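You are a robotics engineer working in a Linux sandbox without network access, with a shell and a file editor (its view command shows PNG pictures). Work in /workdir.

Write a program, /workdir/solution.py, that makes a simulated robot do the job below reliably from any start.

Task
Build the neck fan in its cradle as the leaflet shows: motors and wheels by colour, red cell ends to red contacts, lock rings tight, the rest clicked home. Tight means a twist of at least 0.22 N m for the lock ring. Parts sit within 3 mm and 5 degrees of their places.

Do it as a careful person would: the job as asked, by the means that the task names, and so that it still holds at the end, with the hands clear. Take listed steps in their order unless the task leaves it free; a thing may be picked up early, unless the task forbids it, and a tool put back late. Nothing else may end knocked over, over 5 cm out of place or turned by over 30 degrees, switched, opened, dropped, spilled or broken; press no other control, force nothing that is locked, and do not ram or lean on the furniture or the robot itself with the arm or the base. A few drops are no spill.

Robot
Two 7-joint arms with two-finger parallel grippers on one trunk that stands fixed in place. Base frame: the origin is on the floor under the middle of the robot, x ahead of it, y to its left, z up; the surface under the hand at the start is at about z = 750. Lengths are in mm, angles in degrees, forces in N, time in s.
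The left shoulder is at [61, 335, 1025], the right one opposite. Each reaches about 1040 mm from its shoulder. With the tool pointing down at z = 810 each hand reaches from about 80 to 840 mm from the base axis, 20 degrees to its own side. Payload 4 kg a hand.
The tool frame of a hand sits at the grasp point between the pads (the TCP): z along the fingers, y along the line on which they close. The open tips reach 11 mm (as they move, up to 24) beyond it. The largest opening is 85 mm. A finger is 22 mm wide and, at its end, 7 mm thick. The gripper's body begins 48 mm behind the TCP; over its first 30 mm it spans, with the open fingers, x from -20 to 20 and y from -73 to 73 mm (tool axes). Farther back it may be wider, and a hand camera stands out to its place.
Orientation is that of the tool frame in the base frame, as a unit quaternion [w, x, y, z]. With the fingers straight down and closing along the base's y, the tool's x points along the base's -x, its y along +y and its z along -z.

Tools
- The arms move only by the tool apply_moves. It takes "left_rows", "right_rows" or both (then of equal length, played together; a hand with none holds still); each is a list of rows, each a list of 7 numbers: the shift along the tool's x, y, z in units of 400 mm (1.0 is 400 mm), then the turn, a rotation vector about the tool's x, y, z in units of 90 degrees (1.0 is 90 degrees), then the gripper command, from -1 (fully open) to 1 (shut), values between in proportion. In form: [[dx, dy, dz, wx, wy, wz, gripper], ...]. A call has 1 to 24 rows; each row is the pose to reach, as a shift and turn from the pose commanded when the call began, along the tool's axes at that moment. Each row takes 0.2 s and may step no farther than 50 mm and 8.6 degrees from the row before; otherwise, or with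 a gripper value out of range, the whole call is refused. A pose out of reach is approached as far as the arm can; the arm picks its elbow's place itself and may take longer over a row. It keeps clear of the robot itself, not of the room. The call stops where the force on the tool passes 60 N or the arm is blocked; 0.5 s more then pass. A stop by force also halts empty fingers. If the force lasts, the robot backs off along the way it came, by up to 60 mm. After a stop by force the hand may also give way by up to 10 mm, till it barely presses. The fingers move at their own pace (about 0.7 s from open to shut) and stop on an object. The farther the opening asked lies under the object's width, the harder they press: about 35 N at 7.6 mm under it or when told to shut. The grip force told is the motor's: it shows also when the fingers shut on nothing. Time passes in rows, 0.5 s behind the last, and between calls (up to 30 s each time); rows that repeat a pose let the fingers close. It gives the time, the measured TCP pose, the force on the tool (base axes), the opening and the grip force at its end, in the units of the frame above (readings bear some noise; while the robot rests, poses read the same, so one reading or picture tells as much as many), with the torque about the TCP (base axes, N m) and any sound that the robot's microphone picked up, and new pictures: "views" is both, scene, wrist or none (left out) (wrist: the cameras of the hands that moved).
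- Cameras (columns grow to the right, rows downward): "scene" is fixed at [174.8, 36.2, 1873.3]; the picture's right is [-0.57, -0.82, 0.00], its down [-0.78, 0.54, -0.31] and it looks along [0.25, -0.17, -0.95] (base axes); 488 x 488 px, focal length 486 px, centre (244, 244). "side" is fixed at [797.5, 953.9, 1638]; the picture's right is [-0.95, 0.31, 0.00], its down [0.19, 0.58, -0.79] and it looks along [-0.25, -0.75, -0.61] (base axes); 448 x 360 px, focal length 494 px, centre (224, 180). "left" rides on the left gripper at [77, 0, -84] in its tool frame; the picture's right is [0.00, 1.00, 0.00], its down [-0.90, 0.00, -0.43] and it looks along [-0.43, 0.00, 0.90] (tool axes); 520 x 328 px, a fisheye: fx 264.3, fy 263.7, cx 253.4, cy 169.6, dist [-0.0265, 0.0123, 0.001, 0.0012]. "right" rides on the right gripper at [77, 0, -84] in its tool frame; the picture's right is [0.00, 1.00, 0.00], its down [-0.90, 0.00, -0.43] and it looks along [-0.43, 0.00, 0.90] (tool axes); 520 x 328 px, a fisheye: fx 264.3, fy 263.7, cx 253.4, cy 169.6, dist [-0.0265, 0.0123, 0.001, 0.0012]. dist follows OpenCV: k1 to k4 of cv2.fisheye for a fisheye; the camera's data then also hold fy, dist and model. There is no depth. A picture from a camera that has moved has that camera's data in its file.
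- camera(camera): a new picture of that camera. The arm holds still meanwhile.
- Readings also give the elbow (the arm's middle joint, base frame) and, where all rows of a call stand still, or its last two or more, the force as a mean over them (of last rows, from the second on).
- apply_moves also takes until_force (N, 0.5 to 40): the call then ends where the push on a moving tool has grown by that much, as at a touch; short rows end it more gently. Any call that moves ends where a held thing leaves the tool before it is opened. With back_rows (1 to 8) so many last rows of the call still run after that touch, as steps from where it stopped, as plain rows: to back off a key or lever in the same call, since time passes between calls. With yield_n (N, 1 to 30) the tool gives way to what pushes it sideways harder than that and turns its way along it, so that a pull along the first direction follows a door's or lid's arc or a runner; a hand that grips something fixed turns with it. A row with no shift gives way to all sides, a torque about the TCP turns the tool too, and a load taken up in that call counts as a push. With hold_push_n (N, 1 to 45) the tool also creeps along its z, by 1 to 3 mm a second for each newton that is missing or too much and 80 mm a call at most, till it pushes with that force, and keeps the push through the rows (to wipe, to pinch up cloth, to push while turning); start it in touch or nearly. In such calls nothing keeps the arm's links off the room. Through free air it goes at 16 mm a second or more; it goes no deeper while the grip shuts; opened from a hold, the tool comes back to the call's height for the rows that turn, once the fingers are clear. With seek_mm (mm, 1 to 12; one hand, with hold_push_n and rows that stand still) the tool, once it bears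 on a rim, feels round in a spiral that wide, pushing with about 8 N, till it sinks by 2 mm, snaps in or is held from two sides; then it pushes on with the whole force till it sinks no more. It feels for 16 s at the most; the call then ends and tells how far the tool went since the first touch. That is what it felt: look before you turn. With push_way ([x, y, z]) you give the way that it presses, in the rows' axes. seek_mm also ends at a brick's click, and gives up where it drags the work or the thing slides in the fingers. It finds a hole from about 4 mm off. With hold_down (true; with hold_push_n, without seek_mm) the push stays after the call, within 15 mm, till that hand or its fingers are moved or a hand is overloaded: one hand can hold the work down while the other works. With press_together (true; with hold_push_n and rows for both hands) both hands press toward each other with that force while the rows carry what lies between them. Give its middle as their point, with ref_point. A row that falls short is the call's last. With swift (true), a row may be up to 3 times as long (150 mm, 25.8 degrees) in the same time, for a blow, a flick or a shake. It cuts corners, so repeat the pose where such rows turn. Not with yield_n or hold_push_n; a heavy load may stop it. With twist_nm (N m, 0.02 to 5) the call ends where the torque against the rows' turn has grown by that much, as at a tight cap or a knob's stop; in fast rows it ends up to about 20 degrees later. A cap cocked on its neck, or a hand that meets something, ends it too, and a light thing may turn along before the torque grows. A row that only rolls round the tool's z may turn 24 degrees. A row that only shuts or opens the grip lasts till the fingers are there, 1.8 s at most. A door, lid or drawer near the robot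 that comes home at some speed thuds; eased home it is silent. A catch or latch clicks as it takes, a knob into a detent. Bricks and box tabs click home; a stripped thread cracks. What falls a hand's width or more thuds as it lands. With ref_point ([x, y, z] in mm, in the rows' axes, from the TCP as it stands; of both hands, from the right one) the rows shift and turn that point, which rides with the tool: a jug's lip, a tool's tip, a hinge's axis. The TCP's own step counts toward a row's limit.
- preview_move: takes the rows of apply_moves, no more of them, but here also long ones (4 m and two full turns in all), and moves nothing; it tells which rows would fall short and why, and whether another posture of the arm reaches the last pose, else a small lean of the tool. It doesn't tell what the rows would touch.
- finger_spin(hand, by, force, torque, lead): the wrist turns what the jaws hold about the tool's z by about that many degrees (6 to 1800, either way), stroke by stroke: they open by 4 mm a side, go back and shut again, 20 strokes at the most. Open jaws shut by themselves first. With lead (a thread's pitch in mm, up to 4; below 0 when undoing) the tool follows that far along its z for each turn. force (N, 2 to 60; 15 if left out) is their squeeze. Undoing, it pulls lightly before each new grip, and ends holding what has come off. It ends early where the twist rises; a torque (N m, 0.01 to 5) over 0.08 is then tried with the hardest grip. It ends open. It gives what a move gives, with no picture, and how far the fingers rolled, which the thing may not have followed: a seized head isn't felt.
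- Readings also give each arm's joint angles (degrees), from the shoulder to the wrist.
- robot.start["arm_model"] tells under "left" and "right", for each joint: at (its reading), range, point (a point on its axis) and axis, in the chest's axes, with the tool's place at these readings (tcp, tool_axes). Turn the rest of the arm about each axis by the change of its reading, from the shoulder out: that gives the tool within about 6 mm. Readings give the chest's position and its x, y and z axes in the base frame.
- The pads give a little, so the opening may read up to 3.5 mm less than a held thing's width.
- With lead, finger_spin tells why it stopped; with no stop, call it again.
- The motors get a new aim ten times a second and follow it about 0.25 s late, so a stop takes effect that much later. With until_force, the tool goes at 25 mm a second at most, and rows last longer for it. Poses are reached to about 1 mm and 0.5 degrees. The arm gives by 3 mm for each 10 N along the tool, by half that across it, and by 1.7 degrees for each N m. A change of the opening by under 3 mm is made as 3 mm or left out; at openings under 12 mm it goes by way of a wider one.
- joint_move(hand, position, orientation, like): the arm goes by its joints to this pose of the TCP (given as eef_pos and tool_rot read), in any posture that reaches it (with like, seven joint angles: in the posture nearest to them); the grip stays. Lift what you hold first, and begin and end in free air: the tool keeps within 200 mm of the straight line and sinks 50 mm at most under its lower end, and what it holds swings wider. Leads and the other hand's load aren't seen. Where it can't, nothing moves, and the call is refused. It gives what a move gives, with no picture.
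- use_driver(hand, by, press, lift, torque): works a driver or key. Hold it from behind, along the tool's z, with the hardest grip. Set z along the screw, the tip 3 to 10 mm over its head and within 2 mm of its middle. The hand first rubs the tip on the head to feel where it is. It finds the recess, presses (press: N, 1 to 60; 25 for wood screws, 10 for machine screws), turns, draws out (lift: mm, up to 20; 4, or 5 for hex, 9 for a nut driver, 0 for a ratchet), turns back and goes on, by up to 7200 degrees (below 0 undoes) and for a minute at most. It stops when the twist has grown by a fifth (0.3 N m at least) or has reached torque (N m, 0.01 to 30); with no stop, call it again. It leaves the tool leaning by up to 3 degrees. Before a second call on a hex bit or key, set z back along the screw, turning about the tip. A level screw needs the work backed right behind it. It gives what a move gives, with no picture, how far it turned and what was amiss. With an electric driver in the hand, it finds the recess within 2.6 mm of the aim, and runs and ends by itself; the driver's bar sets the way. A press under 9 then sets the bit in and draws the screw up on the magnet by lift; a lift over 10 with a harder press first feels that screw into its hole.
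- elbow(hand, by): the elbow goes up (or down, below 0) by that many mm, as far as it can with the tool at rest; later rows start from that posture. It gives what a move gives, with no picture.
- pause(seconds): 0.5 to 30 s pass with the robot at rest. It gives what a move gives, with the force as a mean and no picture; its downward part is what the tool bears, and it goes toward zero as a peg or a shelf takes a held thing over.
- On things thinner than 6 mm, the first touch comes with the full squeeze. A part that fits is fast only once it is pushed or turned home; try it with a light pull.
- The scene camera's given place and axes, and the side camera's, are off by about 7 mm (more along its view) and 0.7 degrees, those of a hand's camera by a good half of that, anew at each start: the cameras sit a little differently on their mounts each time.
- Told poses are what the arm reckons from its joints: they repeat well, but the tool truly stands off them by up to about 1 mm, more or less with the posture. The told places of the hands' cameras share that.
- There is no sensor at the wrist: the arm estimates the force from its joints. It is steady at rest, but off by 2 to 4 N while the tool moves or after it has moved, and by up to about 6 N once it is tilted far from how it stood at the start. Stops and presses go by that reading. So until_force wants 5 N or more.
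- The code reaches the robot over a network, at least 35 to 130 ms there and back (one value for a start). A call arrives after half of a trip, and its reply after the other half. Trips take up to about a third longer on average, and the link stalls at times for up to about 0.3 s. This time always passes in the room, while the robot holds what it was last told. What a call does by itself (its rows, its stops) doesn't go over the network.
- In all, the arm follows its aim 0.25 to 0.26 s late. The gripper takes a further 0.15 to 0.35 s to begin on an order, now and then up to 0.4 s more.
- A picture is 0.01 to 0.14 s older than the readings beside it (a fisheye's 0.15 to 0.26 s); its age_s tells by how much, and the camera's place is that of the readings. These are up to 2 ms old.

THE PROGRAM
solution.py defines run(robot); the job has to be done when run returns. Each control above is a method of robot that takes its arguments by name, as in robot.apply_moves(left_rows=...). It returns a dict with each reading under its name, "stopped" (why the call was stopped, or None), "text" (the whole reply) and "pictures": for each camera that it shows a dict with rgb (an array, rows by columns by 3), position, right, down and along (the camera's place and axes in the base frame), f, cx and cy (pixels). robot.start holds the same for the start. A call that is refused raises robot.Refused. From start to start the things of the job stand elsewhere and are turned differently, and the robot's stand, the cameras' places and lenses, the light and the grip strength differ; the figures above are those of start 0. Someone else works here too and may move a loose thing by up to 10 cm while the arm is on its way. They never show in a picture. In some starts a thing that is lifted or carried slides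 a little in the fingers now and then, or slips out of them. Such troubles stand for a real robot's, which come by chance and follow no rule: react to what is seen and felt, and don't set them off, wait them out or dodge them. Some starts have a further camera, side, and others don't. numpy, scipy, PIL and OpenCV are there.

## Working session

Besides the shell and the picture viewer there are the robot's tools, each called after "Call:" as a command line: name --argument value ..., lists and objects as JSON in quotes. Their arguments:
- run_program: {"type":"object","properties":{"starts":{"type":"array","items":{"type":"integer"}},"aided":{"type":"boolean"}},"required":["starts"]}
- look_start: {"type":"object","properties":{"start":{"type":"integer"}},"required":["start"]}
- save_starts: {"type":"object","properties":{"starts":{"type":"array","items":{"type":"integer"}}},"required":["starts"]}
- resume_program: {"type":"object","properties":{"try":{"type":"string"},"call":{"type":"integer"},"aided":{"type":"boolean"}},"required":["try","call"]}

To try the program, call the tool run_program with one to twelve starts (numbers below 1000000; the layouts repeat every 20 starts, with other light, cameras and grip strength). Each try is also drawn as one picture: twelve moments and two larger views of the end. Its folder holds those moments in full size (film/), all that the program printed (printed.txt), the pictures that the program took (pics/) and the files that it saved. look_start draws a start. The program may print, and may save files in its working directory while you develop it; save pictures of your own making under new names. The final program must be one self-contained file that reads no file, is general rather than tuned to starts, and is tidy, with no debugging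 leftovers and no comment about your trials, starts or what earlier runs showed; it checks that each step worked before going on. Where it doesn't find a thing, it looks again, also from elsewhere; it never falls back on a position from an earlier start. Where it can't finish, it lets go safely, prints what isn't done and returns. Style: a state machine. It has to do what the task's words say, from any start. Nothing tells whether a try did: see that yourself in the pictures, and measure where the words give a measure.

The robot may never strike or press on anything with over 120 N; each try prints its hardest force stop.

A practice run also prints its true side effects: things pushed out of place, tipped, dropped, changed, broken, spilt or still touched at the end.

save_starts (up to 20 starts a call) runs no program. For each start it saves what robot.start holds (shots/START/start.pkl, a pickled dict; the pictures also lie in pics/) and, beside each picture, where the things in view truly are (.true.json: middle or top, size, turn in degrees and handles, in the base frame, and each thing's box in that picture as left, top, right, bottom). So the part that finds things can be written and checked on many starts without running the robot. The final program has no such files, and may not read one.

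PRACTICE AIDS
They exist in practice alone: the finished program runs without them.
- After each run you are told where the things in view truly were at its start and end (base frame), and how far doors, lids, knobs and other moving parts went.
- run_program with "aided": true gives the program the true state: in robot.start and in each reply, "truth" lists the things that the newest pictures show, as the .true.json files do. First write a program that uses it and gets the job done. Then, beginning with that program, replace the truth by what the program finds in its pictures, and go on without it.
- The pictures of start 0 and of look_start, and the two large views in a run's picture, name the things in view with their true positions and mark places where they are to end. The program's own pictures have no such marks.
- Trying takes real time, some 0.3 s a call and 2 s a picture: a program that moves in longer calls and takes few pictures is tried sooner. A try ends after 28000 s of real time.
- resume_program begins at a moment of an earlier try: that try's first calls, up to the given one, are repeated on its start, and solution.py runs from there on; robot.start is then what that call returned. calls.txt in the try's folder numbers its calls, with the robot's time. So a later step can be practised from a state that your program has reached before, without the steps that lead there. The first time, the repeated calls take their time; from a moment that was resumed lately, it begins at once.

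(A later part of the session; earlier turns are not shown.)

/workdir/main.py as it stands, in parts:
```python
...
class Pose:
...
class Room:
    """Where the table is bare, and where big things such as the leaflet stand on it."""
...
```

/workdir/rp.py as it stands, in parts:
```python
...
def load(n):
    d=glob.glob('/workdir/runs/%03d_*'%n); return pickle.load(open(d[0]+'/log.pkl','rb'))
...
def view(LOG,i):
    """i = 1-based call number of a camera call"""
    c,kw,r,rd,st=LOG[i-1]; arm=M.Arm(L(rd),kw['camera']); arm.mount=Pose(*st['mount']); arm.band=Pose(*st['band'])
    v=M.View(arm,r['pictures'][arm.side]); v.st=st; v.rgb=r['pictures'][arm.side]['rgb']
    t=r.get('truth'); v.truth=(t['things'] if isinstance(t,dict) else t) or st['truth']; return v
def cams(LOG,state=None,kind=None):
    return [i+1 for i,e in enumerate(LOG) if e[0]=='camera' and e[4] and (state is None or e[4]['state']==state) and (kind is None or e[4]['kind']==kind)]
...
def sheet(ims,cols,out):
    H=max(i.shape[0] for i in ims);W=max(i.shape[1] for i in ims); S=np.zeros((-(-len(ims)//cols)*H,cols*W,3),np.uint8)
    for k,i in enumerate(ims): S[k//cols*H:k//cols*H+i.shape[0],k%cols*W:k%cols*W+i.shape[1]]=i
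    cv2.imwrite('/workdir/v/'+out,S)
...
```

Call:
resume_program --try "022_start35" --call 239 --aided true

```text
start 35: the program ran to its end; ended at 432 s after 99 calls; force stops 0; side effects: nf board is still touched; picture: runs/024_start35/film.png
truly, at the start (base frame, mm): intake grille middle [555.0, -529.0, 759.0], turned -100.0 degrees; intake grille middle [280.0, 263.0, 759.0], turned 113.0 degrees; red motor middle [455.0, -182.0, 761.0], turned -144.0 degrees; blue motor middle [399.0, 116.0, 761.0], turned 67.0 degrees; red blower wheel middle [493.0, -285.0, 761.0], turned -39.0 degrees; blue blower wheel middle [452.0, 272.0, 761.0], turned -69.0 degrees; lock ring middle [726.0, -329.0, 758.0], turned -88.0 degrees; lock ring middle [539.0, 322.0, 758.0], turned 144.0 degrees; battery cell middle [656.0, -231.0, 759.0], turned -137.0 degrees; battery cell middle [512.0, 128.0, 759.0], turned -108.0 degrees; arm cover middle [325.0, -110.0, 759.0], turned -66.0 degrees; arm cover middle [616.0, 249.0, 759.0], turned 178.0 degrees; switch board middle [410.0, 483.0, 764.0], turned -161.0 degrees; switch cover middle [332.0, -271.0, 759.0], turned 71.0 degrees; cell rest middle [560.0, -215.0, 754.0], turned 0.0 degrees; cell rest middle [520.0, 168.0, 754.0], turned -2.0 degrees
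truly, at the end (base frame, mm): intake grille middle [618.0, -126.0, 792.0], turned -25.0 degrees; intake grille middle [362.0, -27.0, 759.0], turned 45.0 degrees; red blower wheel middle [482.0, -125.0, 786.0], turned 7.0 degrees; blue blower wheel middle [618.0, -126.0, 786.0], turned -109.0 degrees; lock ring middle [726.0, -329.0, 758.0], turned -88.0 degrees; lock ring middle [535.0, 339.0, 758.0], turned 65.0 degrees; battery cell middle [656.0, -231.0, 759.0], turned -137.0 degrees; battery cell middle [512.0, 128.0, 759.0], turned -108.0 degrees; arm cover middle [325.0, -110.0, 759.0], turned -66.0 degrees; arm cover middle [617.0, 271.0, 759.0], turned -2.0 degrees; switch board middle [412.0, 482.0, 764.0], turned -161.0 degrees; switch cover middle [332.0, -271.0, 759.0], turned 71.0 degrees; cell rest middle [520.0, 168.0, 754.0], turned -2.0 degrees; cell rest middle [560.0, -215.0, 754.0], turned 0.0 degrees
60,d+180)); arm.move(P.of(c[0],c[1],860,d))
    ~~~~~~~~~~~^^^^
  File "/workdir/main.py", line 640, in set_gap
    self.play([self.pose])
    ~~~~~~~~~^^^^^^^^^^^^^
  File "/workdir/main.py", line 614, in play
    return self.link.call("apply_moves", **{f"{self.side}_rows": rows}, views="none", **options)
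           ~~~~~~~~~~~~~~^^^^^^^^^^^^^^^^^^^^^^^^^^^^^^^^^^^^^^^^^^^^^^^^^^^^^^^^^^^^^^^^^^^^^^^
  File "/workdir/dev.py", line 58, in logged
    try: return call(s,control,**kw)
                ~~~~^^^^^^^^^^^^^^^^
  File "/workdir/main.py", line 561, in call
    raise Dropped
main.Dropped
```

```bash
cd /workdir && grep -v touch runs/024*/trace.txt | cut -c1-250; python - <<'E'
from rp import *
s,LOG=load(24)
ims=[view(LOG,i).rgb[40:260,150:370,::-1] for i in cams(LOG)]
sheet([cv2.resize(i,None,fx=1.2,fy=1.2,interpolation=cv2.INTER_CUBIC) for i in ims],6,'a.png')
E
```

```text
    descended err [-0.87, -0.1, -0.29]
grasp False [52.0, 67.0, -35.0, 87.0, 62.0, 94.0, 10.0] [304.0, -30.0, 1190.0]
 opening 49.90
release True [361.7, -25.8, 778.8] [80.0, 76.0, 8.0, 73.0, 40.0, 93.0, -153.0] [135.0, 71.0, 1128.0] [([618.0, -126.0, 792.0], -25.0, 0, [783.0, 801.0]), ([372.0, -42.0, 776.0], 31.0, 53, [750.0, 803.0])]
 -> [([618.0, -126.0, 792.0], -25.0, 0, [783.0, 801.0]), ([362.0, -27.0, 759.0], 45.0, 0, [750.0, 768.0])]
    descended err [-0.14, 0.22, -0.26]
grasp False [-27.0, 57.0, 4.0, 100.0, -63.0, 64.0, -24.0] [372.0, 497.0, 1253.0]
 opening 58.00
release True [534.7, 335.8, 779.2] [-67.0, 88.0, -54.0, 90.0, -12.0, 52.0, 125.0] [219.0, 719.0, 1041.0] [([726.0, -329.0, 758.0], -88.0, 0, [750.0, 766.0]), ([540.0, 317.0, 779.0], 52.0, 127, [741.0, 816.0])]
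 -> [([726.0, -329.0, 758.0], -88.0, 0, [750.0, 766.0]), ([535.0, 339.0, 758.0], 65.0, 180, [750.0, 766.0])]
    descended err [0.17, 0.57, 0.56]
grasp False [-17.0, 65.0, 0.0, 73.0, -51.0, 74.0, -41.0] [423.0, 450.0, 1200.0]
 opening 34.00
release True [616.5, 267.7, 795.1] [-43.0, 90.0, -53.0, 61.0, -12.0, 74.0, 119.0] [360.0, 625.0, 1032.0] [([325.0, -110.0, 759.0], -66.0, 0, [750.0, 769.0]), ([616.0, 246.0, 792.0], -2.0, 127, [750.0, 834.0])]
 -> [([325.0, -110.0, 759.0], -66.0, 0, [750.0, 769.0]), ([617.0, 271.0, 759.0], -2.0, 180, [750.0, 768.0])]
    descended err [0.28, -0.18, 0.93]
grasp False [-37.0, 44.0, 13.0, 112.0, -47.0, 52.0, -23.0] [291.0, 511.0, 1326.0]
     #338 stopped in row 1 (left hand): the held thing left the tool; the commanded pose is now the measured one
Traceback (most recent call last):
  File "/workdir/dev.py", line 105, in run
    try: b.run()
         ~~~~~^^
  File "/workdir/exp.py", line 8, in <lambda>
    orig(r); dev.M.Builder.run=lambda b:(dev.ST['snap'].append(('exp',0)),fn(b,dev.M,dev.say))
                                                                          ~~^^^^^^^^^^^^^^^^^
  File "solution.py", line 23, in fn
    turn(L,(410,483,760),50,109,30,65,'switch board'); looks(L,(410,483))
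    ~~~~^^^^^^^^^^^^^^^^^^^^^^^^^^^^^^^^^^^^^^^^^^^^^
  File "solution.py", line 15, in turn
    arm.set_gap(0.); say(' opening',arm.opening); arm.shift(70*UP); arm.move(P.of(c[0],c[1],860,d+180)); arm.move(P.of(c[0],c[1],860,d))
    ~~~~~~~~~~~^^^^
  File "/workdir/main.py", line 640, in set_gap
    self.play([self.pose])
    ~~~~~~~~~^^^^^^^^^^^^^
  File "/workdir/main.py", line 614, in play
    return self.link.call("apply_moves", **{f"{self.side}_rows": rows}, views="none", **options)
           ~~~~~~~~~~~~~~^^^^^^^^^^^^^^^^^^^^^^^^^^^^^^^^^^^^^^^^^^^^^^^^^^^^^^^^^^^^^^^^^^^^^^^
  File "/workdir/dev.py", line 58, in logged
    try: return call(s,control,**kw)
                ~~~~^^^^^^^^^^^^^^^^
  File "/workdir/main.py", line 561, in call
    raise Dropped
main.Dropped

cpu 0.68
```

View /workdir/v/a.png

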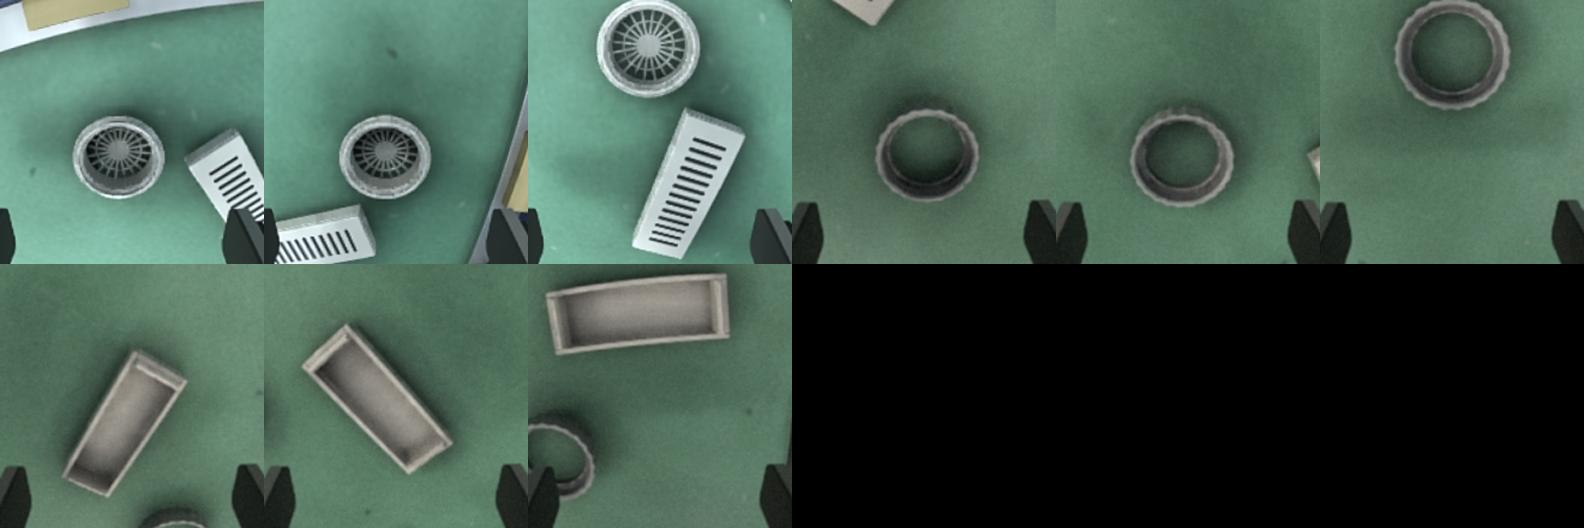

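```bash
cd /workdir && python - <<'E'
from rp import *
ims=[]
for d in ('021_start23','022_start36','022_start35'):
    s,LOG=pickle.load(open(f'runs/{d}/log.pkl','rb'))
    I=cams(LOG,'survey'); V=[view(LOG,i) for i in I[:6]+I[11:17]]
    last={}
    for i in cams(LOG,'inspect'): last.setdefault(LOG[i-1][1]['camera'],LOG[i-1][4])
    for v in V: v.arm.mount=Pose(*last[v.arm.side]['mount'])
    band=Pose(*last['left']['band']); r=M.Room(V,band)
    im=np.dstack([r.bare*200,r.bare*200,np.where(r.clearance<0,255,r.bare*200)]).astype(np.uint8)[::-1,::-1]
    ims.append(cv2.resize(im,None,fx=2,fy=2,interpolation=cv2.INTER_NEAREST))
    if d=='021_start23': extra=[cv2.resize(s['pictures']['scene']['rgb'][...,::-1],(300,300)),V[0].rgb[:300,20:488,::-1],V[2].rgb[:300,20:488,::-1]]
sheet(ims+extra,3,'a.png')
E
```

```text
(no output)
```

View /workdir/v/a.png

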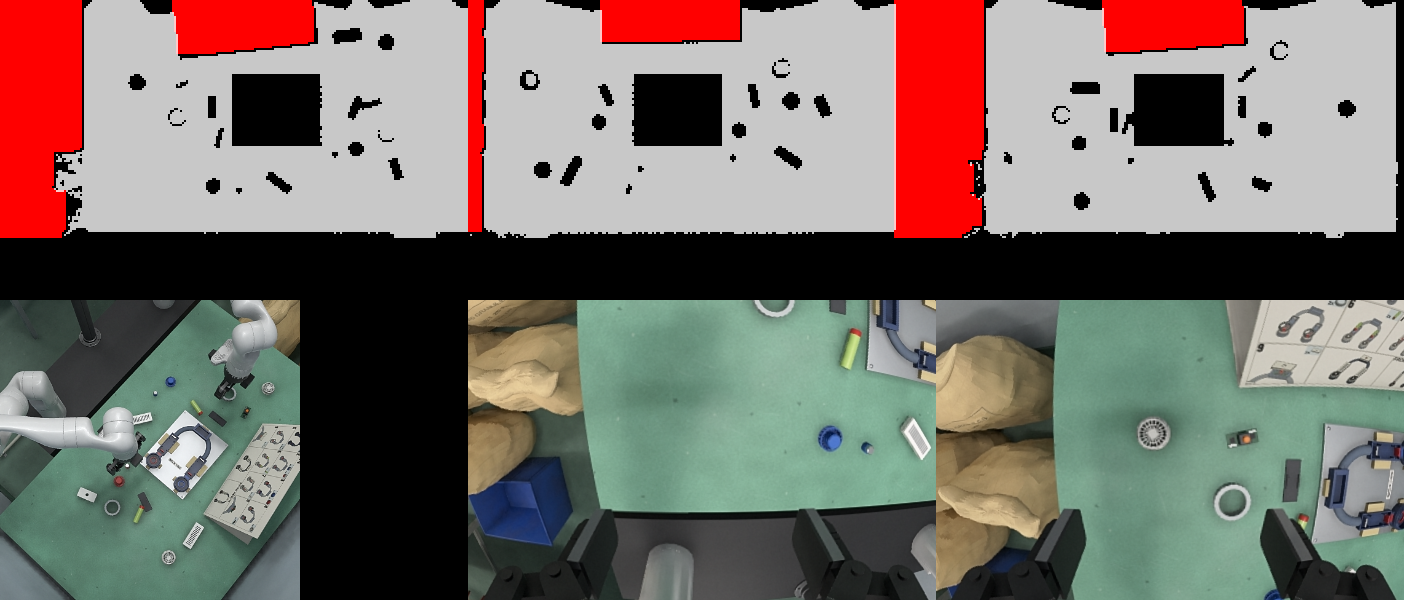

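```bash
cd /workdir; ls; wc -l src/*.py
```

```text
G.pkl
G1.pkl
__pycache__
band0.py
band1.py
build.sh
calls.py
cam0.py
col0.py
col1.py
dev.py
ex0.py
ex1.py
exp.py
fit0.py
lay.py
lib0.py
main.py
mos.py
optm.py
parts0.py
pics
res.sh
rp.py
runs
shots
solution.py
src
start0
summ.py
t_detect.py
t_plan.py
tab.py
tr.sh
v
  175 src/a_geometry.py
  151 src/b_things.py
  208 src/c_vision.py
  157 src/d_arm.py
  135 src/e_plan.py
  441 src/f_machine.py
 1267 total
```

```bash
cd /workdir; cat src/a_geometry.py src/b_things.py
```

```text
"""Builds the neck fan in its cradle, in the order that the leaflet shows.

The hand cameras find the parts and the band by colour, and measure them by fitting
their edges. Touch and the sound of the clicks tell whether a part has gone home.
Lengths are in mm, angles in degrees and forces in N.
"""
import itertools
import math
import re
from dataclasses import dataclass, replace
from enum import Enum, auto

import cv2
import numpy as np
from scipy.spatial.transform import Rotation

TABLE_Z = 750.0
PLATE_Z = TABLE_Z + 8.0
REST_Z = TABLE_Z + 4.0
WORK_AREA = (170.0, 880.0, -700.0, 700.0)
UP = np.array([0.0, 0.0, 1.0])


# ---------------------------------------------------------------- geometry

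def turn(x=0.0, y=0.0, z=0.0):
    """The rotation matrix of a rotation vector."""
    return Rotation.from_rotvec([x, y, z], degrees=True).as_matrix()


def rotation_vector(matrix):
    return Rotation.from_matrix(matrix).as_rotvec(degrees=True)


def wrap(angle, period=360.0):
    return (angle + period / 2) % period - period / 2


def ramp(value, zero, one):
    return np.clip((value - zero) / (one - zero), 0.0, 1.0)


def distance(a, b):
    """The distance of two points as seen from above."""
    return math.hypot(a[0] - b[0], a[1] - b[1])


@dataclass(frozen=True, eq=False)
class Pose:
    at: np.ndarray
    axes: np.ndarray

    @staticmethod
    def of(x=0.0, y=0.0, z=0.0, yaw=0.0, pitch=0.0):
        return Pose(np.array([x, y, z], float), turn(z=yaw) @ turn(y=pitch))

    def __matmul__(self, other):
        return Pose(self(other.at), self.axes @ other.axes)

    def __call__(self, points):
        return np.asarray(points, float) @ self.axes.T + self.at

    def shifted(self, shift):
        return Pose(self.at + shift, self.axes)

    @property
    def inverse(self):
        return Pose(-self.axes.T @ self.at, self.axes.T)

    @property
    def yaw(self):
        return math.degrees(math.atan2(-self.axes[0, 1], self.axes[1, 1]))

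    @property
    def pitch(self):
        return -math.degrees(math.asin(self.axes[2, 0]))


def outline(size, spacing=2.5):
    """Points and tangents round a circle (size: radius) or a box (size: half sides)."""
    if np.isscalar(size):
        angles = np.linspace(0, 2 * np.pi, max(6, int(2 * np.pi * size / spacing)), endpoint=False)
        cos, sin = np.cos(angles), np.sin(angles)
        return size * np.column_stack([cos, sin]), np.column_stack([-sin, cos])
    corners = np.array([[-1, -1], [1, -1], [1, 1], [-1, 1]]) * size
    points, tangents = [], []
    for a, b in zip(corners, np.roll(corners, -1, axis=0)):
        length = np.linalg.norm(b - a)
        count = max(1, int(length / spacing))
        points.append(a + np.outer((np.arange(count) + 0.5) / count, b - a))
        tangents.append(np.tile((b - a) / length, (count, 1)))
    return np.vstack(points), np.vstack(tangents)


def at_height(points, z):
    return np.column_stack([points, np.full(len(points), z)])


def within(size, x, y, margin=0.0):
    if np.isscalar(size):
        return np.hypot(x, y) < size + margin
    return (np.abs(x) < size[0] + margin) & (np.abs(y) < size[1] + margin)


@dataclass(frozen=True)
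class Solid:
    """An upright cylinder or box, hollow down to `floor` if it has a `bore`."""
    size: object
    bottom: float
    top: float
    shows: str = "top"
    bore: object = None
    floor: float = -1.0
    x: float = 0.0
    y: float = 0.0

    def moved(self, x, y, z=0.0):
        return replace(self, x=self.x + x, y=self.y + y, bottom=self.bottom + z,
                       top=self.top + z, floor=self.floor + z)

    def contains(self, points, skin=0.25):
        x, y, z = points[..., 0] - self.x, points[..., 1] - self.y, points[..., 2]
        inside = within(self.size, x, y, -skin) & (z > self.bottom + skin) & (z < self.top - skin)
        if self.bore is not None:
            inside &= ~(within(self.bore, x, y, skin) & (z > self.floor - skin))
        return inside

    def edges(self, eye):
        rims = {"top": (self.size, self.top), "foot": (self.size, self.bottom),
                "bore": (self.bore, self.top), "mouth": (self.bore, self.bottom)}
        for name in self.shows.split():
            if name == "sides":
                heights = np.arange(self.bottom + 1.25, self.top, 2.5)
                points = np.array([(*corner, z) for corner in self.corners(eye) for z in heights]).reshape(-1, 3)
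                yield points + (self.x, self.y, 0), np.tile(UP, (len(points), 1))
            else:
                size, z = rims[name]
                points, tangents = outline(size)
                yield at_height(points + (self.x, self.y), z), at_height(tangents, 0.0)

    def corners(self, eye):
        """Where the upright edges stand; those of a cylinder are where the sight grazes it."""
        if not np.isscalar(self.size):
            return np.array([[-1, -1], [1, -1], [1, 1], [-1, 1]]) * self.size
        x, y = eye[0] - self.x, eye[1] - self.y
        if math.hypot(x, y) <= self.size:
            return []
        angles = math.atan2(y, x) + np.array([-1, 1]) * math.acos(self.size / math.hypot(x, y))
        return self.size * np.column_stack([np.cos(angles), np.sin(angles)])


class Body:
    """A thing made of solids, which stand in a frame of their own."""

    def __init__(self, *solids, frame=Pose.of()):
        self.solids, self.frame = solids, frame
        self.hull = frame(np.vstack([at_height(outline(solid.size)[0] + (solid.x, solid.y), z)
                                     for solid in solids for z in (solid.bottom, solid.top)]))
        self.height = self.hull[:, 2].max()

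    def edges(self, eye):
        """Points and tangents of the edges that can be seen from `eye`."""
        eye = self.frame.inverse(eye)
        points, tangents = map(np.vstack, zip(*(edge for solid in self.solids for edge in solid.edges(eye))))
        rays = (eye - points) / np.linalg.norm(eye - points, axis=1, keepdims=True)
        sight = points[:, None] + rays[:, None] * np.arange(0, 45, 0.8)[:, None]
        seen = ~np.any([solid.contains(sight).any(axis=1) for solid in self.solids], axis=0)
        return self.frame(points[seen]), tangents[seen] @ self.frame.axes.T


def finger_reach(opening):
    """How far the fingertips stand beyond the TCP."""
    return math.sqrt(57.5 ** 2 - (opening / 2 - 5.5) ** 2) - 33.0


# ---------------------------------------------------------------- the things

@dataclass(frozen=True, eq=False)
class Probe:
    """Points on or round a thing, of which at least `share` should show a colour."""
    colour: str
    z: float
    points: np.ndarray
    share: float = 1.0


def loop(size):
    return outline(size, spacing=7.0)[0]


def disc(radius):
    return np.vstack([[(0.0, 0.0)], loop(radius / 2), loop(radius)])


def grid(xs, ys):
    return np.array(list(itertools.product(xs, ys)), float)


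@dataclass(frozen=True, eq=False)
class Kind:
    """A sort of part. Its frame lies under its middle, with x along its length."""
    name: str
    body: Body
    probes: tuple
    width: float            # between the fingers
    grip_z: float           # of the fingertips over its foot
    rim: float              # how far over its seat it first meets something when it is off centre
    rests: float            # how far over its seat it stands before it is pushed or screwed home
    push: float = 0.0       # the most that its click may need; 0 if it has none
    period: float = 0.0     # the turn after which it looks the same; 0 if it is round
    play: float = 6.0       # by how much the fingers may open in the band
    feel_gap: float = 0.0   # the opening with which the fingertips bear on its top; None if they can't


def motor(colour):
    return Kind(f"{colour} motor",
                Body(Solid(8.8, 0, 13, "top foot sides"), Solid(7.6, 13, 18.9, "top sides"), Solid(6.0, 18.9, 20.8)),
                (Probe("grey", 20, disc(3), 0.6), Probe("not dark", 20, disc(3)), Probe(colour, 8, disc(10), 0.14),
                 Probe("not table", 13, disc(6)), Probe("table", 10, loop(20))),
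                width=15.0, grip_z=14.0, rim=4.5, rests=1.2, push=28.0, play=5.5)


def wheel(colour):
    return Kind(f"{colour} wheel",
                Body(Solid(20.5, 0, 9.7, "top foot bore", 17.8, 1.5), Solid(11.9, 0, 19.8), Solid(9.9, 19.8, 22)),
                (Probe(colour, 21, disc(8)), Probe(colour, 10, loop(16)), Probe(f"not {colour}", 8, loop(27))),
                width=23.8, grip_z=12.0, rim=15.5, rests=1.2, push=28.0, play=7.0)


def cover(name, length, marks, push, feel_gap):
    return Kind(name, Body(Solid((length, 16.85), 4.7, 18.2, "top foot"), Solid((length - 3, 14), 0, 4.7, "")),
                (Probe("pale", 18, grid(np.linspace(6 - length, length - 6, 7), (-13, 13))),
                 Probe("pale", 18, grid((4 - length, length - 4), (-10, 0, 10))),
                 Probe("not pale", 12, grid(np.linspace(6 - length, length - 6, 7), (-24, 24))),
                 Probe("not pale", 12, grid((-8 - length, length + 8), (-10, 0, 10))), marks),
                width=33.9, grip_z=9.0, rim=5.0, rests=1.2, push=push, period=180.0, play=10.0, feel_gap=feel_gap)


RED_MOTOR, BLUE_MOTOR = motor("red"), motor("blue")
RED_WHEEL, BLUE_WHEEL = wheel("red"), wheel("blue")
GRILLE = Kind("intake grille",
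              Body(Solid(25.3, 3, 4), Solid(21.4, 0, 17.4, "top bore", 19.0, 17.0), Solid(6.4, 17, 17.4)),
              (Probe("grey", 17, disc(13)), Probe("pale", 13, loop(19.5), 0.9),
               Probe("not grey", 9, loop(31))),
              width=42.8, grip_z=9.0, rim=4.0, rests=0.0, play=10.0)
RING = Kind("lock ring", Body(Solid(28.9, 0, 15.3, "top foot bore", 21.9)),
            (Probe("grey", 14, loop(25.4), 0.9), Probe("not grey", 6, disc(10)), Probe("not grey", 8, loop(37))),
            width=58.0, grip_z=5.0, rim=11.0, rests=3.5, play=10.0, feel_gap=48.0)
CELL = Kind("cell", Body(Solid(9.1, -32.1, 22.6, "foot top sides"), Solid(9.1, 22.6, 31.1, "top sides"),
                         Solid(6.3, -32.1, 0, "foot"), frame=Pose.of(z=9.0, pitch=90.0)),
            (Probe("lime", 12, grid(np.linspace(-27, 17, 7), (-4, 4)), 0.9), Probe("red", 12, grid((28,), (-3, 3)), 0.8),
             Probe("not lime", 11, grid((-24, 0, 24), (-15, 15))), Probe("not lime", 11, grid((-39, 39), (-4, 4)))),
            width=18.0, grip_z=6.0, rim=15.5, rests=5.7, push=18.0, period=360.0, play=6.0)
ARM_COVER = cover("arm cover", 45.6, Probe("grey", 18, grid((-28, -14, 0, 14, 28), (0,))), 28.0, 0.0)
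BOARD = Kind("switch board",
             Body(Solid((25.0, 11.1), 0, 2.6, "top foot"), Solid((8.7, 7.7), 2.6, 19.0), Solid(5.2, 19.0, 26.0)),
             (Probe("orange", 25, disc(3), 0.7), Probe("dark", 4, grid((-20, -14, 14, 20), (-5, 0, 5)), 0.8),
              Probe("not dark", 4, grid((-20, -12, 12, 20), (-17, 17)))),
             width=16.0, grip_z=11.5, rim=10.5, rests=1.2, push=24.0, period=180.0, play=8.0, feel_gap=None)
SWITCH_COVER = cover("switch cover", 33.8, Probe("not pale", 18, disc(2), 0.6), 32.0, 20.0)
KINDS = (RED_MOTOR, BLUE_MOTOR, RED_WHEEL, BLUE_WHEEL, GRILLE, RING, CELL, ARM_COVER, BOARD, SWITCH_COVER)

# The band's frame lies on the cradle's plate, with y from the pods to the nape.
RED_X, BLUE_X, POD_Y, TRAY_Y, NAPE_Y = -68.0, 68.0, -95.7, -11.9, 108.0
PLATE = Solid((107.0, 136.2), -8, 0, y=1.1)
CRADLE = [PLATE, Solid((14.8, 3.7), 0, 9.6, "top foot", y=129.5)] + [
    block.moved(x, 0) for x in (RED_X, BLUE_X) for block in (
        Solid((8.2, 24.9), 0, 9.5, "top foot", x=-25.7, y=-6.9),
        Solid((8.2, 24.9), 0, 9.5, "top foot", x=25.7, y=-6.9),
        Solid((3.7, 8.9), 0, 9.6, "top foot", x=-33.2, y=POD_Y),
        Solid((3.7, 8.9), 0, 9.6, "top foot", x=33.2, y=POD_Y),
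        Solid((8.9, 3.7), 0, 9.6, "top foot", y=POD_Y - 33.2))]
BAND = [Solid((33.8, 16.8), 0, 18.4, "top foot bore", (25.3, 11.3), 5, y=NAPE_Y)] + [
    solid.moved(x, 0) for x in (RED_X, BLUE_X) for solid in (
        Solid(13.1, 3, 15.0, "top bore", 9.0, 3, y=POD_Y),
        Solid(28.8, 0, 19.2, "top foot", 22.8, 3, y=POD_Y),
        Solid(23.3, 19.2, 27.6, "bore", 22.8, y=POD_Y),
        Solid((16.8, 45.5), 0, 13.3, "top foot bore", (14.3, 42.9), 3, y=TRAY_Y),
        Solid((8.3, 1.35), 3, 19.8, y=-46.7),
        Solid((8.2, 1.35), 3, 19.6, y=22.9),
        Solid((8.1, 3.9), 0, 13.3, y=-62.4))]
BAND_PROBES = (
    Probe("blue", 16, np.vstack([loop(25) + (x, POD_Y) for x in (RED_X, BLUE_X)]), 0.7),
    Probe("blue", 12, np.vstack([grid((RED_X, BLUE_X), (-30, -12, 6)), grid((-25, 0, 25), (NAPE_Y,))]), 0.7),
    Probe("pale", 0, np.vstack([grid((-25, 25), (-120, -90, -50, 0, 40)), grid((-92, 92), (90, 122))])),
    Probe("not pale", 0, np.vstack([grid((-116, 116), (-100, 0, 100)), grid((-80, 0, 80), (-146, 148))])))


@dataclass(frozen=True, eq=False)
class Seat:
    """Where a part belongs, in the band's frame."""
    kind: Kind
    where: str
    pose: Pose

    def __str__(self):
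        return f"{self.kind.name} ({self.where})"

    @property
    def solids(self):
        """What the seated part adds to the band; a part that lies across it counts as a plain box."""
        body = self.kind.body
        if self.pose.yaw:
            length, width = body.hull[:, :2].max(axis=0)
            return [Solid((width, length), 0, body.height, "" if self.kind is CELL else "top").moved(*self.pose.at)]
        return [solid.moved(*self.pose.at) for solid in body.solids]


def pair(red_kind, blue_kind, y, z, yaw=0.0):
    return (Seat(red_kind, "red side", Pose.of(RED_X, y, z, yaw)),
            Seat(blue_kind, "blue side", Pose.of(BLUE_X, y, z, yaw)))


# The steps of the leaflet. A cell's red end is its +x end, and the red contacts lie toward the pods.
STEPS = (
    pair(RED_MOTOR, BLUE_MOTOR, POD_Y, 11.0),
    pair(RED_WHEEL, BLUE_WHEEL, POD_Y, 17.0),
    pair(GRILLE, GRILLE, POD_Y, 25.0),
    pair(RING, RING, POD_Y, 21.3),
    pair(CELL, CELL, TRAY_Y, 5.0, yaw=-90.0),
    pair(ARM_COVER, ARM_COVER, TRAY_Y, 9.0, yaw=90.0),
    (Seat(BOARD, "nape", Pose.of(0, NAPE_Y, 8.0)),),
    (Seat(SWITCH_COVER, "nape", Pose.of(0, NAPE_Y, 14.0)),),
)
```

```bash
cd /workdir; cat src/c_vision.py
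```

```text
# ---------------------------------------------------------------- seeing

# A hand's frame is its tool frame turned over: z points up the fingers, x away from the camera.
TOOL_IN_HAND = np.diag([-1.0, 1.0, -1.0])
CAMERA_IN_HAND = Pose(np.array([-77.0, 0.0, 84.5]), TOOL_IN_HAND @ np.array(
    [[0.0, -0.90259, -0.43051], [1.0, 0.0, 0.0], [0.0, -0.43051, 0.90259]]))
MAP_STEP = 2.0


def colour_maps(rgb):
    """How well each pixel fits each colour, judged against the table's green."""
    log = np.log(cv2.GaussianBlur(rgb.astype(np.float32), (0, 0), 0.7) + 6)
    tones = np.dstack([log[..., 0] - log[..., 1], log[..., 2] - log[..., 1], log.mean(axis=2)])
    u, v, light = np.moveaxis(tones, 2, 0)
    green = (u < -0.15) & (v < -0.02) & (v > -0.35) & (light > 4.0)
    table = np.median(tones[green], axis=0) if green.sum() > 500 else (-0.3, -0.14, 5.0)
    u, v, light = np.moveaxis(tones - np.float32(table), 2, 0)
    grey = ramp(np.hypot(u - 0.28, v - 0.14), 0.22, 0.12)
    return {
        "table": ramp(np.hypot(u, v), 0.15, 0.08) * ramp(light, -0.85, -0.6),
        "grey": grey,
        "pale": grey * ramp(light, -0.35, -0.05),
        "dark": ramp(light, -0.25, -0.6),
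        "red": ramp(u, 0.35, 0.65) * ramp(v, -0.25, -0.12),
        "blue": ramp(v - 0.5 * u, 0.08, 0.3),
        "lime": ramp(v, -0.1, -0.22) * ramp(u, 0.5, 0.35),
        "orange": ramp(v, -0.05, -0.2) * ramp(u, 0.35, 0.55),
    }


class View:
    """A picture of a hand's camera, with the hand's pose at that time."""

    def __init__(self, arm, picture):
        self.arm, self.lens = arm, picture
        camera_axes = np.column_stack([picture["right"], picture["down"], picture["along"]])
        self.hand = Pose(arm.pose.at, Rotation.from_matrix(camera_axes @ CAMERA_IN_HAND.axes.T).as_matrix())
        rgb = picture["rgb"]
        self.image = cv2.GaussianBlur(np.sqrt(rgb.astype(np.float32) / 255), (0, 0), 0.6)
        self.colours = colour_maps(rgb)
        self.clear = np.zeros(rgb.shape[:2], np.uint8)
        cv2.circle(self.clear, (round(picture["cx"]), round(picture["cy"])), 255, 1, -1)
        self.clear[:5], self.clear[-5:], self.clear[:, :5], self.clear[:, -5:] = 0, 0, 0, 0
        inner, tip = arm.opening / 2, -finger_reach(arm.opening)
        for side in (-1, 1):
            sections = ((11, inner, inner + 8, tip), (13, inner, inner + 22, tip + 40), (20, inner, 75, 48))
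            self.hide(self.hand([(x, side * y, z) for half, near, far, z in sections
                                 for x in (-half, half) for y in (near, far)]))
            for near, far in ((0, 20), (20, 75)):
                self.hide(self.hand([(x, side * y, 40) for x in (-22, 40) for y in (near, far)]))

    @property
    def camera(self):
        return self.hand @ self.arm.mount

    def pixels(self, points):
        """Where points in the camera's frame show in the fisheye picture."""
        lens = self.lens
        radius = np.hypot(points[..., 0], points[..., 1]) + 1e-9
        angle = np.arctan2(radius, points[..., 2])
        bent = angle * np.polyval([*lens["dist"][::-1], 1.0], angle ** 2) / radius
        return points[..., :2] * bent[..., None] * (lens["f"], lens["fy"]) + (lens["cx"], lens["cy"])

    def project(self, points):
        return self.pixels(self.camera.inverse(points))

    def hide(self, points):
        """Takes what lies behind the hull of these points out of the picture."""
        hull = cv2.convexHull(np.clip(self.project(points), -2000, 2000).round().astype(np.int32))
        cv2.fillConvexPoly(self.clear, hull, 0)
        cv2.polylines(self.clear, [hull], True, 0, 7)

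    def shows(self, pixels):
        height, width = self.clear.shape
        columns, rows = np.moveaxis(np.clip(pixels.round().astype(int), 0, (width - 1, height - 1)), -1, 0)
        return self.clear[rows, columns] > 0

    def colour_at(self, colour, pixels):
        """The colour's share at a grid of pixels; NaN where the picture doesn't show them."""
        name = colour.removeprefix("not ")
        share = cv2.remap(self.colours[name], pixels.astype(np.float32), None, cv2.INTER_LINEAR)
        return np.where(self.shows(pixels), share if name == colour else 1 - share, np.nan)


class TopView:
    """A picture laid out on the table, for matching probes against it."""

    def __init__(self, view, area, step=MAP_STEP):
        self.view, self.step = view, step
        self.places = np.stack(np.meshgrid(np.arange(area[0], area[1], step), np.arange(area[2], area[3], step),
                                           indexing="ij"), axis=-1)
        self.pixels, self.layers = {}, {}

    def layer(self, colour, z):
        if z not in self.pixels:
            self.pixels[z] = self.view.project(np.dstack([self.places, np.full(self.places.shape[:2], z)]))
        if (colour, z) not in self.layers:
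            self.layers[colour, z] = self.view.colour_at(colour, self.pixels[z])
        return self.layers[colour, z]

    def match(self, probes, period, base_z, least):
        """The scores and poses at which the probes fit, best first."""
        rows, columns = self.places.shape[:2]
        occupied = np.nan_to_num(self.layer("not table", base_z + 10)).astype(np.float32)
        size = 2 * int(30 / self.step) + 1
        starts = np.argwhere(cv2.blur(occupied, (size, size)) > 0.03)
        found = []
        for yaw in np.arange(0, max(period, 1), 10.0):
            cells, score = starts, np.ones(len(starts))
            for probe in probes:
                offsets = (probe.points @ turn(z=yaw)[:2, :2].T / self.step).round().astype(int)
                index = np.clip(cells[:, None] + offsets, 0, (rows - 1, columns - 1))
                shares = self.layer(probe.colour, base_z + probe.z)[index[..., 0], index[..., 1]]
                seen = np.isfinite(shares).sum(axis=1)
                share = np.nansum(shares, axis=1) / np.maximum(seen, 0.9 * len(offsets))
                score = score * ramp(share / probe.share, 0.4, 1.0) * (0.97 + 0.03 * share)
                cells, score = cells[score > least], score[score > least]
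            found += [(value, *self.places[row, column], yaw) for value, (row, column) in zip(score, cells)]
        return self.peaks(np.array(found).reshape(-1, 4), period, base_z)

    @staticmethod
    def peaks(found, period, base_z):
        peaks = []
        while len(found):
            score, x, y, yaw = found[found[:, 0].argmax()]
            near = np.hypot(found[:, 1] - x, found[:, 2] - y) < 24
            top = found[near & (found[:, 0] > 0.93 * score)]
            yaw += wrap(top[:, 3] - yaw, period or 360.0).mean()
            peaks.append((score, Pose.of(top[:, 1].mean(), top[:, 2].mean(), base_z, yaw)))
            found = found[~near]
        return peaks


@dataclass(eq=False)
class Part:
    kind: Kind
    pose: Pose
    score: float


def spot_parts(view, area, least=0.35):
    """All loose parts that a picture shows within an area."""
    top = TopView(view, area)
    return [Part(kind, pose, score) for kind in KINDS
            for score, pose in top.match(kind.probes, kind.period, TABLE_Z, least)]


def distinct(parts):
    """Of sightings at one place, keeps the best."""
    kept = []
    for part in sorted(parts, key=lambda part: -part.score):
        if all(distance(part.pose.at, other.pose.at) > 30 for other in kept):
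            kept.append(part)
    return kept


def find_edges(view, pixels, normals, reach):
    """The nearest strong edge along each normal: its offset in pixels and its weight."""
    steps = np.arange(-reach - 1.5, reach + 1.6, 0.5)
    across = pixels[:, None] + normals[:, None] * steps[:, None]
    tangents = normals[:, None, ::-1] * (1, -1)
    profile = np.mean([cv2.remap(view.image, (across + side * tangents).astype(np.float32), None, cv2.INTER_CUBIC)
                       for side in (-1.5, 0, 1.5)], axis=0)
    slope, steps = np.linalg.norm(profile[:, 2:] - profile[:, :-2], axis=2), steps[1:-1]
    before, here, after, steps = slope[:, :-2], slope[:, 1:-1], slope[:, 2:], steps[1:-1]
    merit = ((here >= before) & (here > after)) * np.minimum(here, 0.08) * np.exp(-0.5 * (steps / (0.6 * reach)) ** 2)
    best = np.arange(len(pixels)), merit.argmax(axis=1)
    fraction = 0.25 * (before - after)[best] / np.minimum((before - 2 * here + after)[best], -1e-6)
    return steps[best[1]] + np.clip(fraction, -0.5, 0.5), (merit[best] > 0) * ramp(here[best], 0.012, 0.06)


def fit_edges(views, body, place, guess, spread, reaches):
    """Fits a body's edges to pictures.

    place(view, values) is the body's pose in the camera's frame, and `spread` is how far each
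    value may be off its guess. Returns the values and the share of the edges that were found.
    """
    values, spread = np.array(guess, float), np.array(spread, float)
    edges = [body.edges(place(view, values).inverse.at) for view in views]
    quality = 0.0
    for reach in reaches:
        slopes, offsets, weights = [], [], []
        for view, (points, tangents) in zip(views, edges):
            pose = place(view, values)
            seen = view.shows(view.pixels(pose(points)))
            if not seen.any():
                continue
            points, pixels = points[seen], view.pixels(pose(points[seen]))
            along = view.pixels(pose(points + 0.5 * tangents[seen])) - pixels
            normals = along[:, ::-1] * (-1, 1) / (np.linalg.norm(along, axis=1, keepdims=True) + 1e-9)
            offset, weight = find_edges(view, pixels, normals, reach)
            moved = [view.pixels(place(view, values + nudge)(points)) for nudge in 0.05 * np.eye(len(values))]
            slopes.append(((np.array(moved) - pixels) * normals).sum(axis=2).T / 0.05)
            offsets.append(offset)
            weights.append(weight)
        if not slopes:
            return values, 0.0
        slopes, offsets, weights = map(np.concatenate, (slopes, offsets, weights))
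        step = np.zeros(len(values))
        for _ in range(6):
            trust = weights / (1 + ((offsets - slopes @ step) / max(0.5, reach / 4)) ** 2)
            step = np.linalg.solve(slopes.T @ (slopes * trust[:, None]) + np.diag(spread ** -2),
                                   slopes.T @ (trust * offsets) + (guess - values) / spread ** 2)
        values = values + step
        quality = np.mean(weights * ramp(np.abs(offsets - slopes @ step), 1.5, 0.5))
    return values, float(quality)
```

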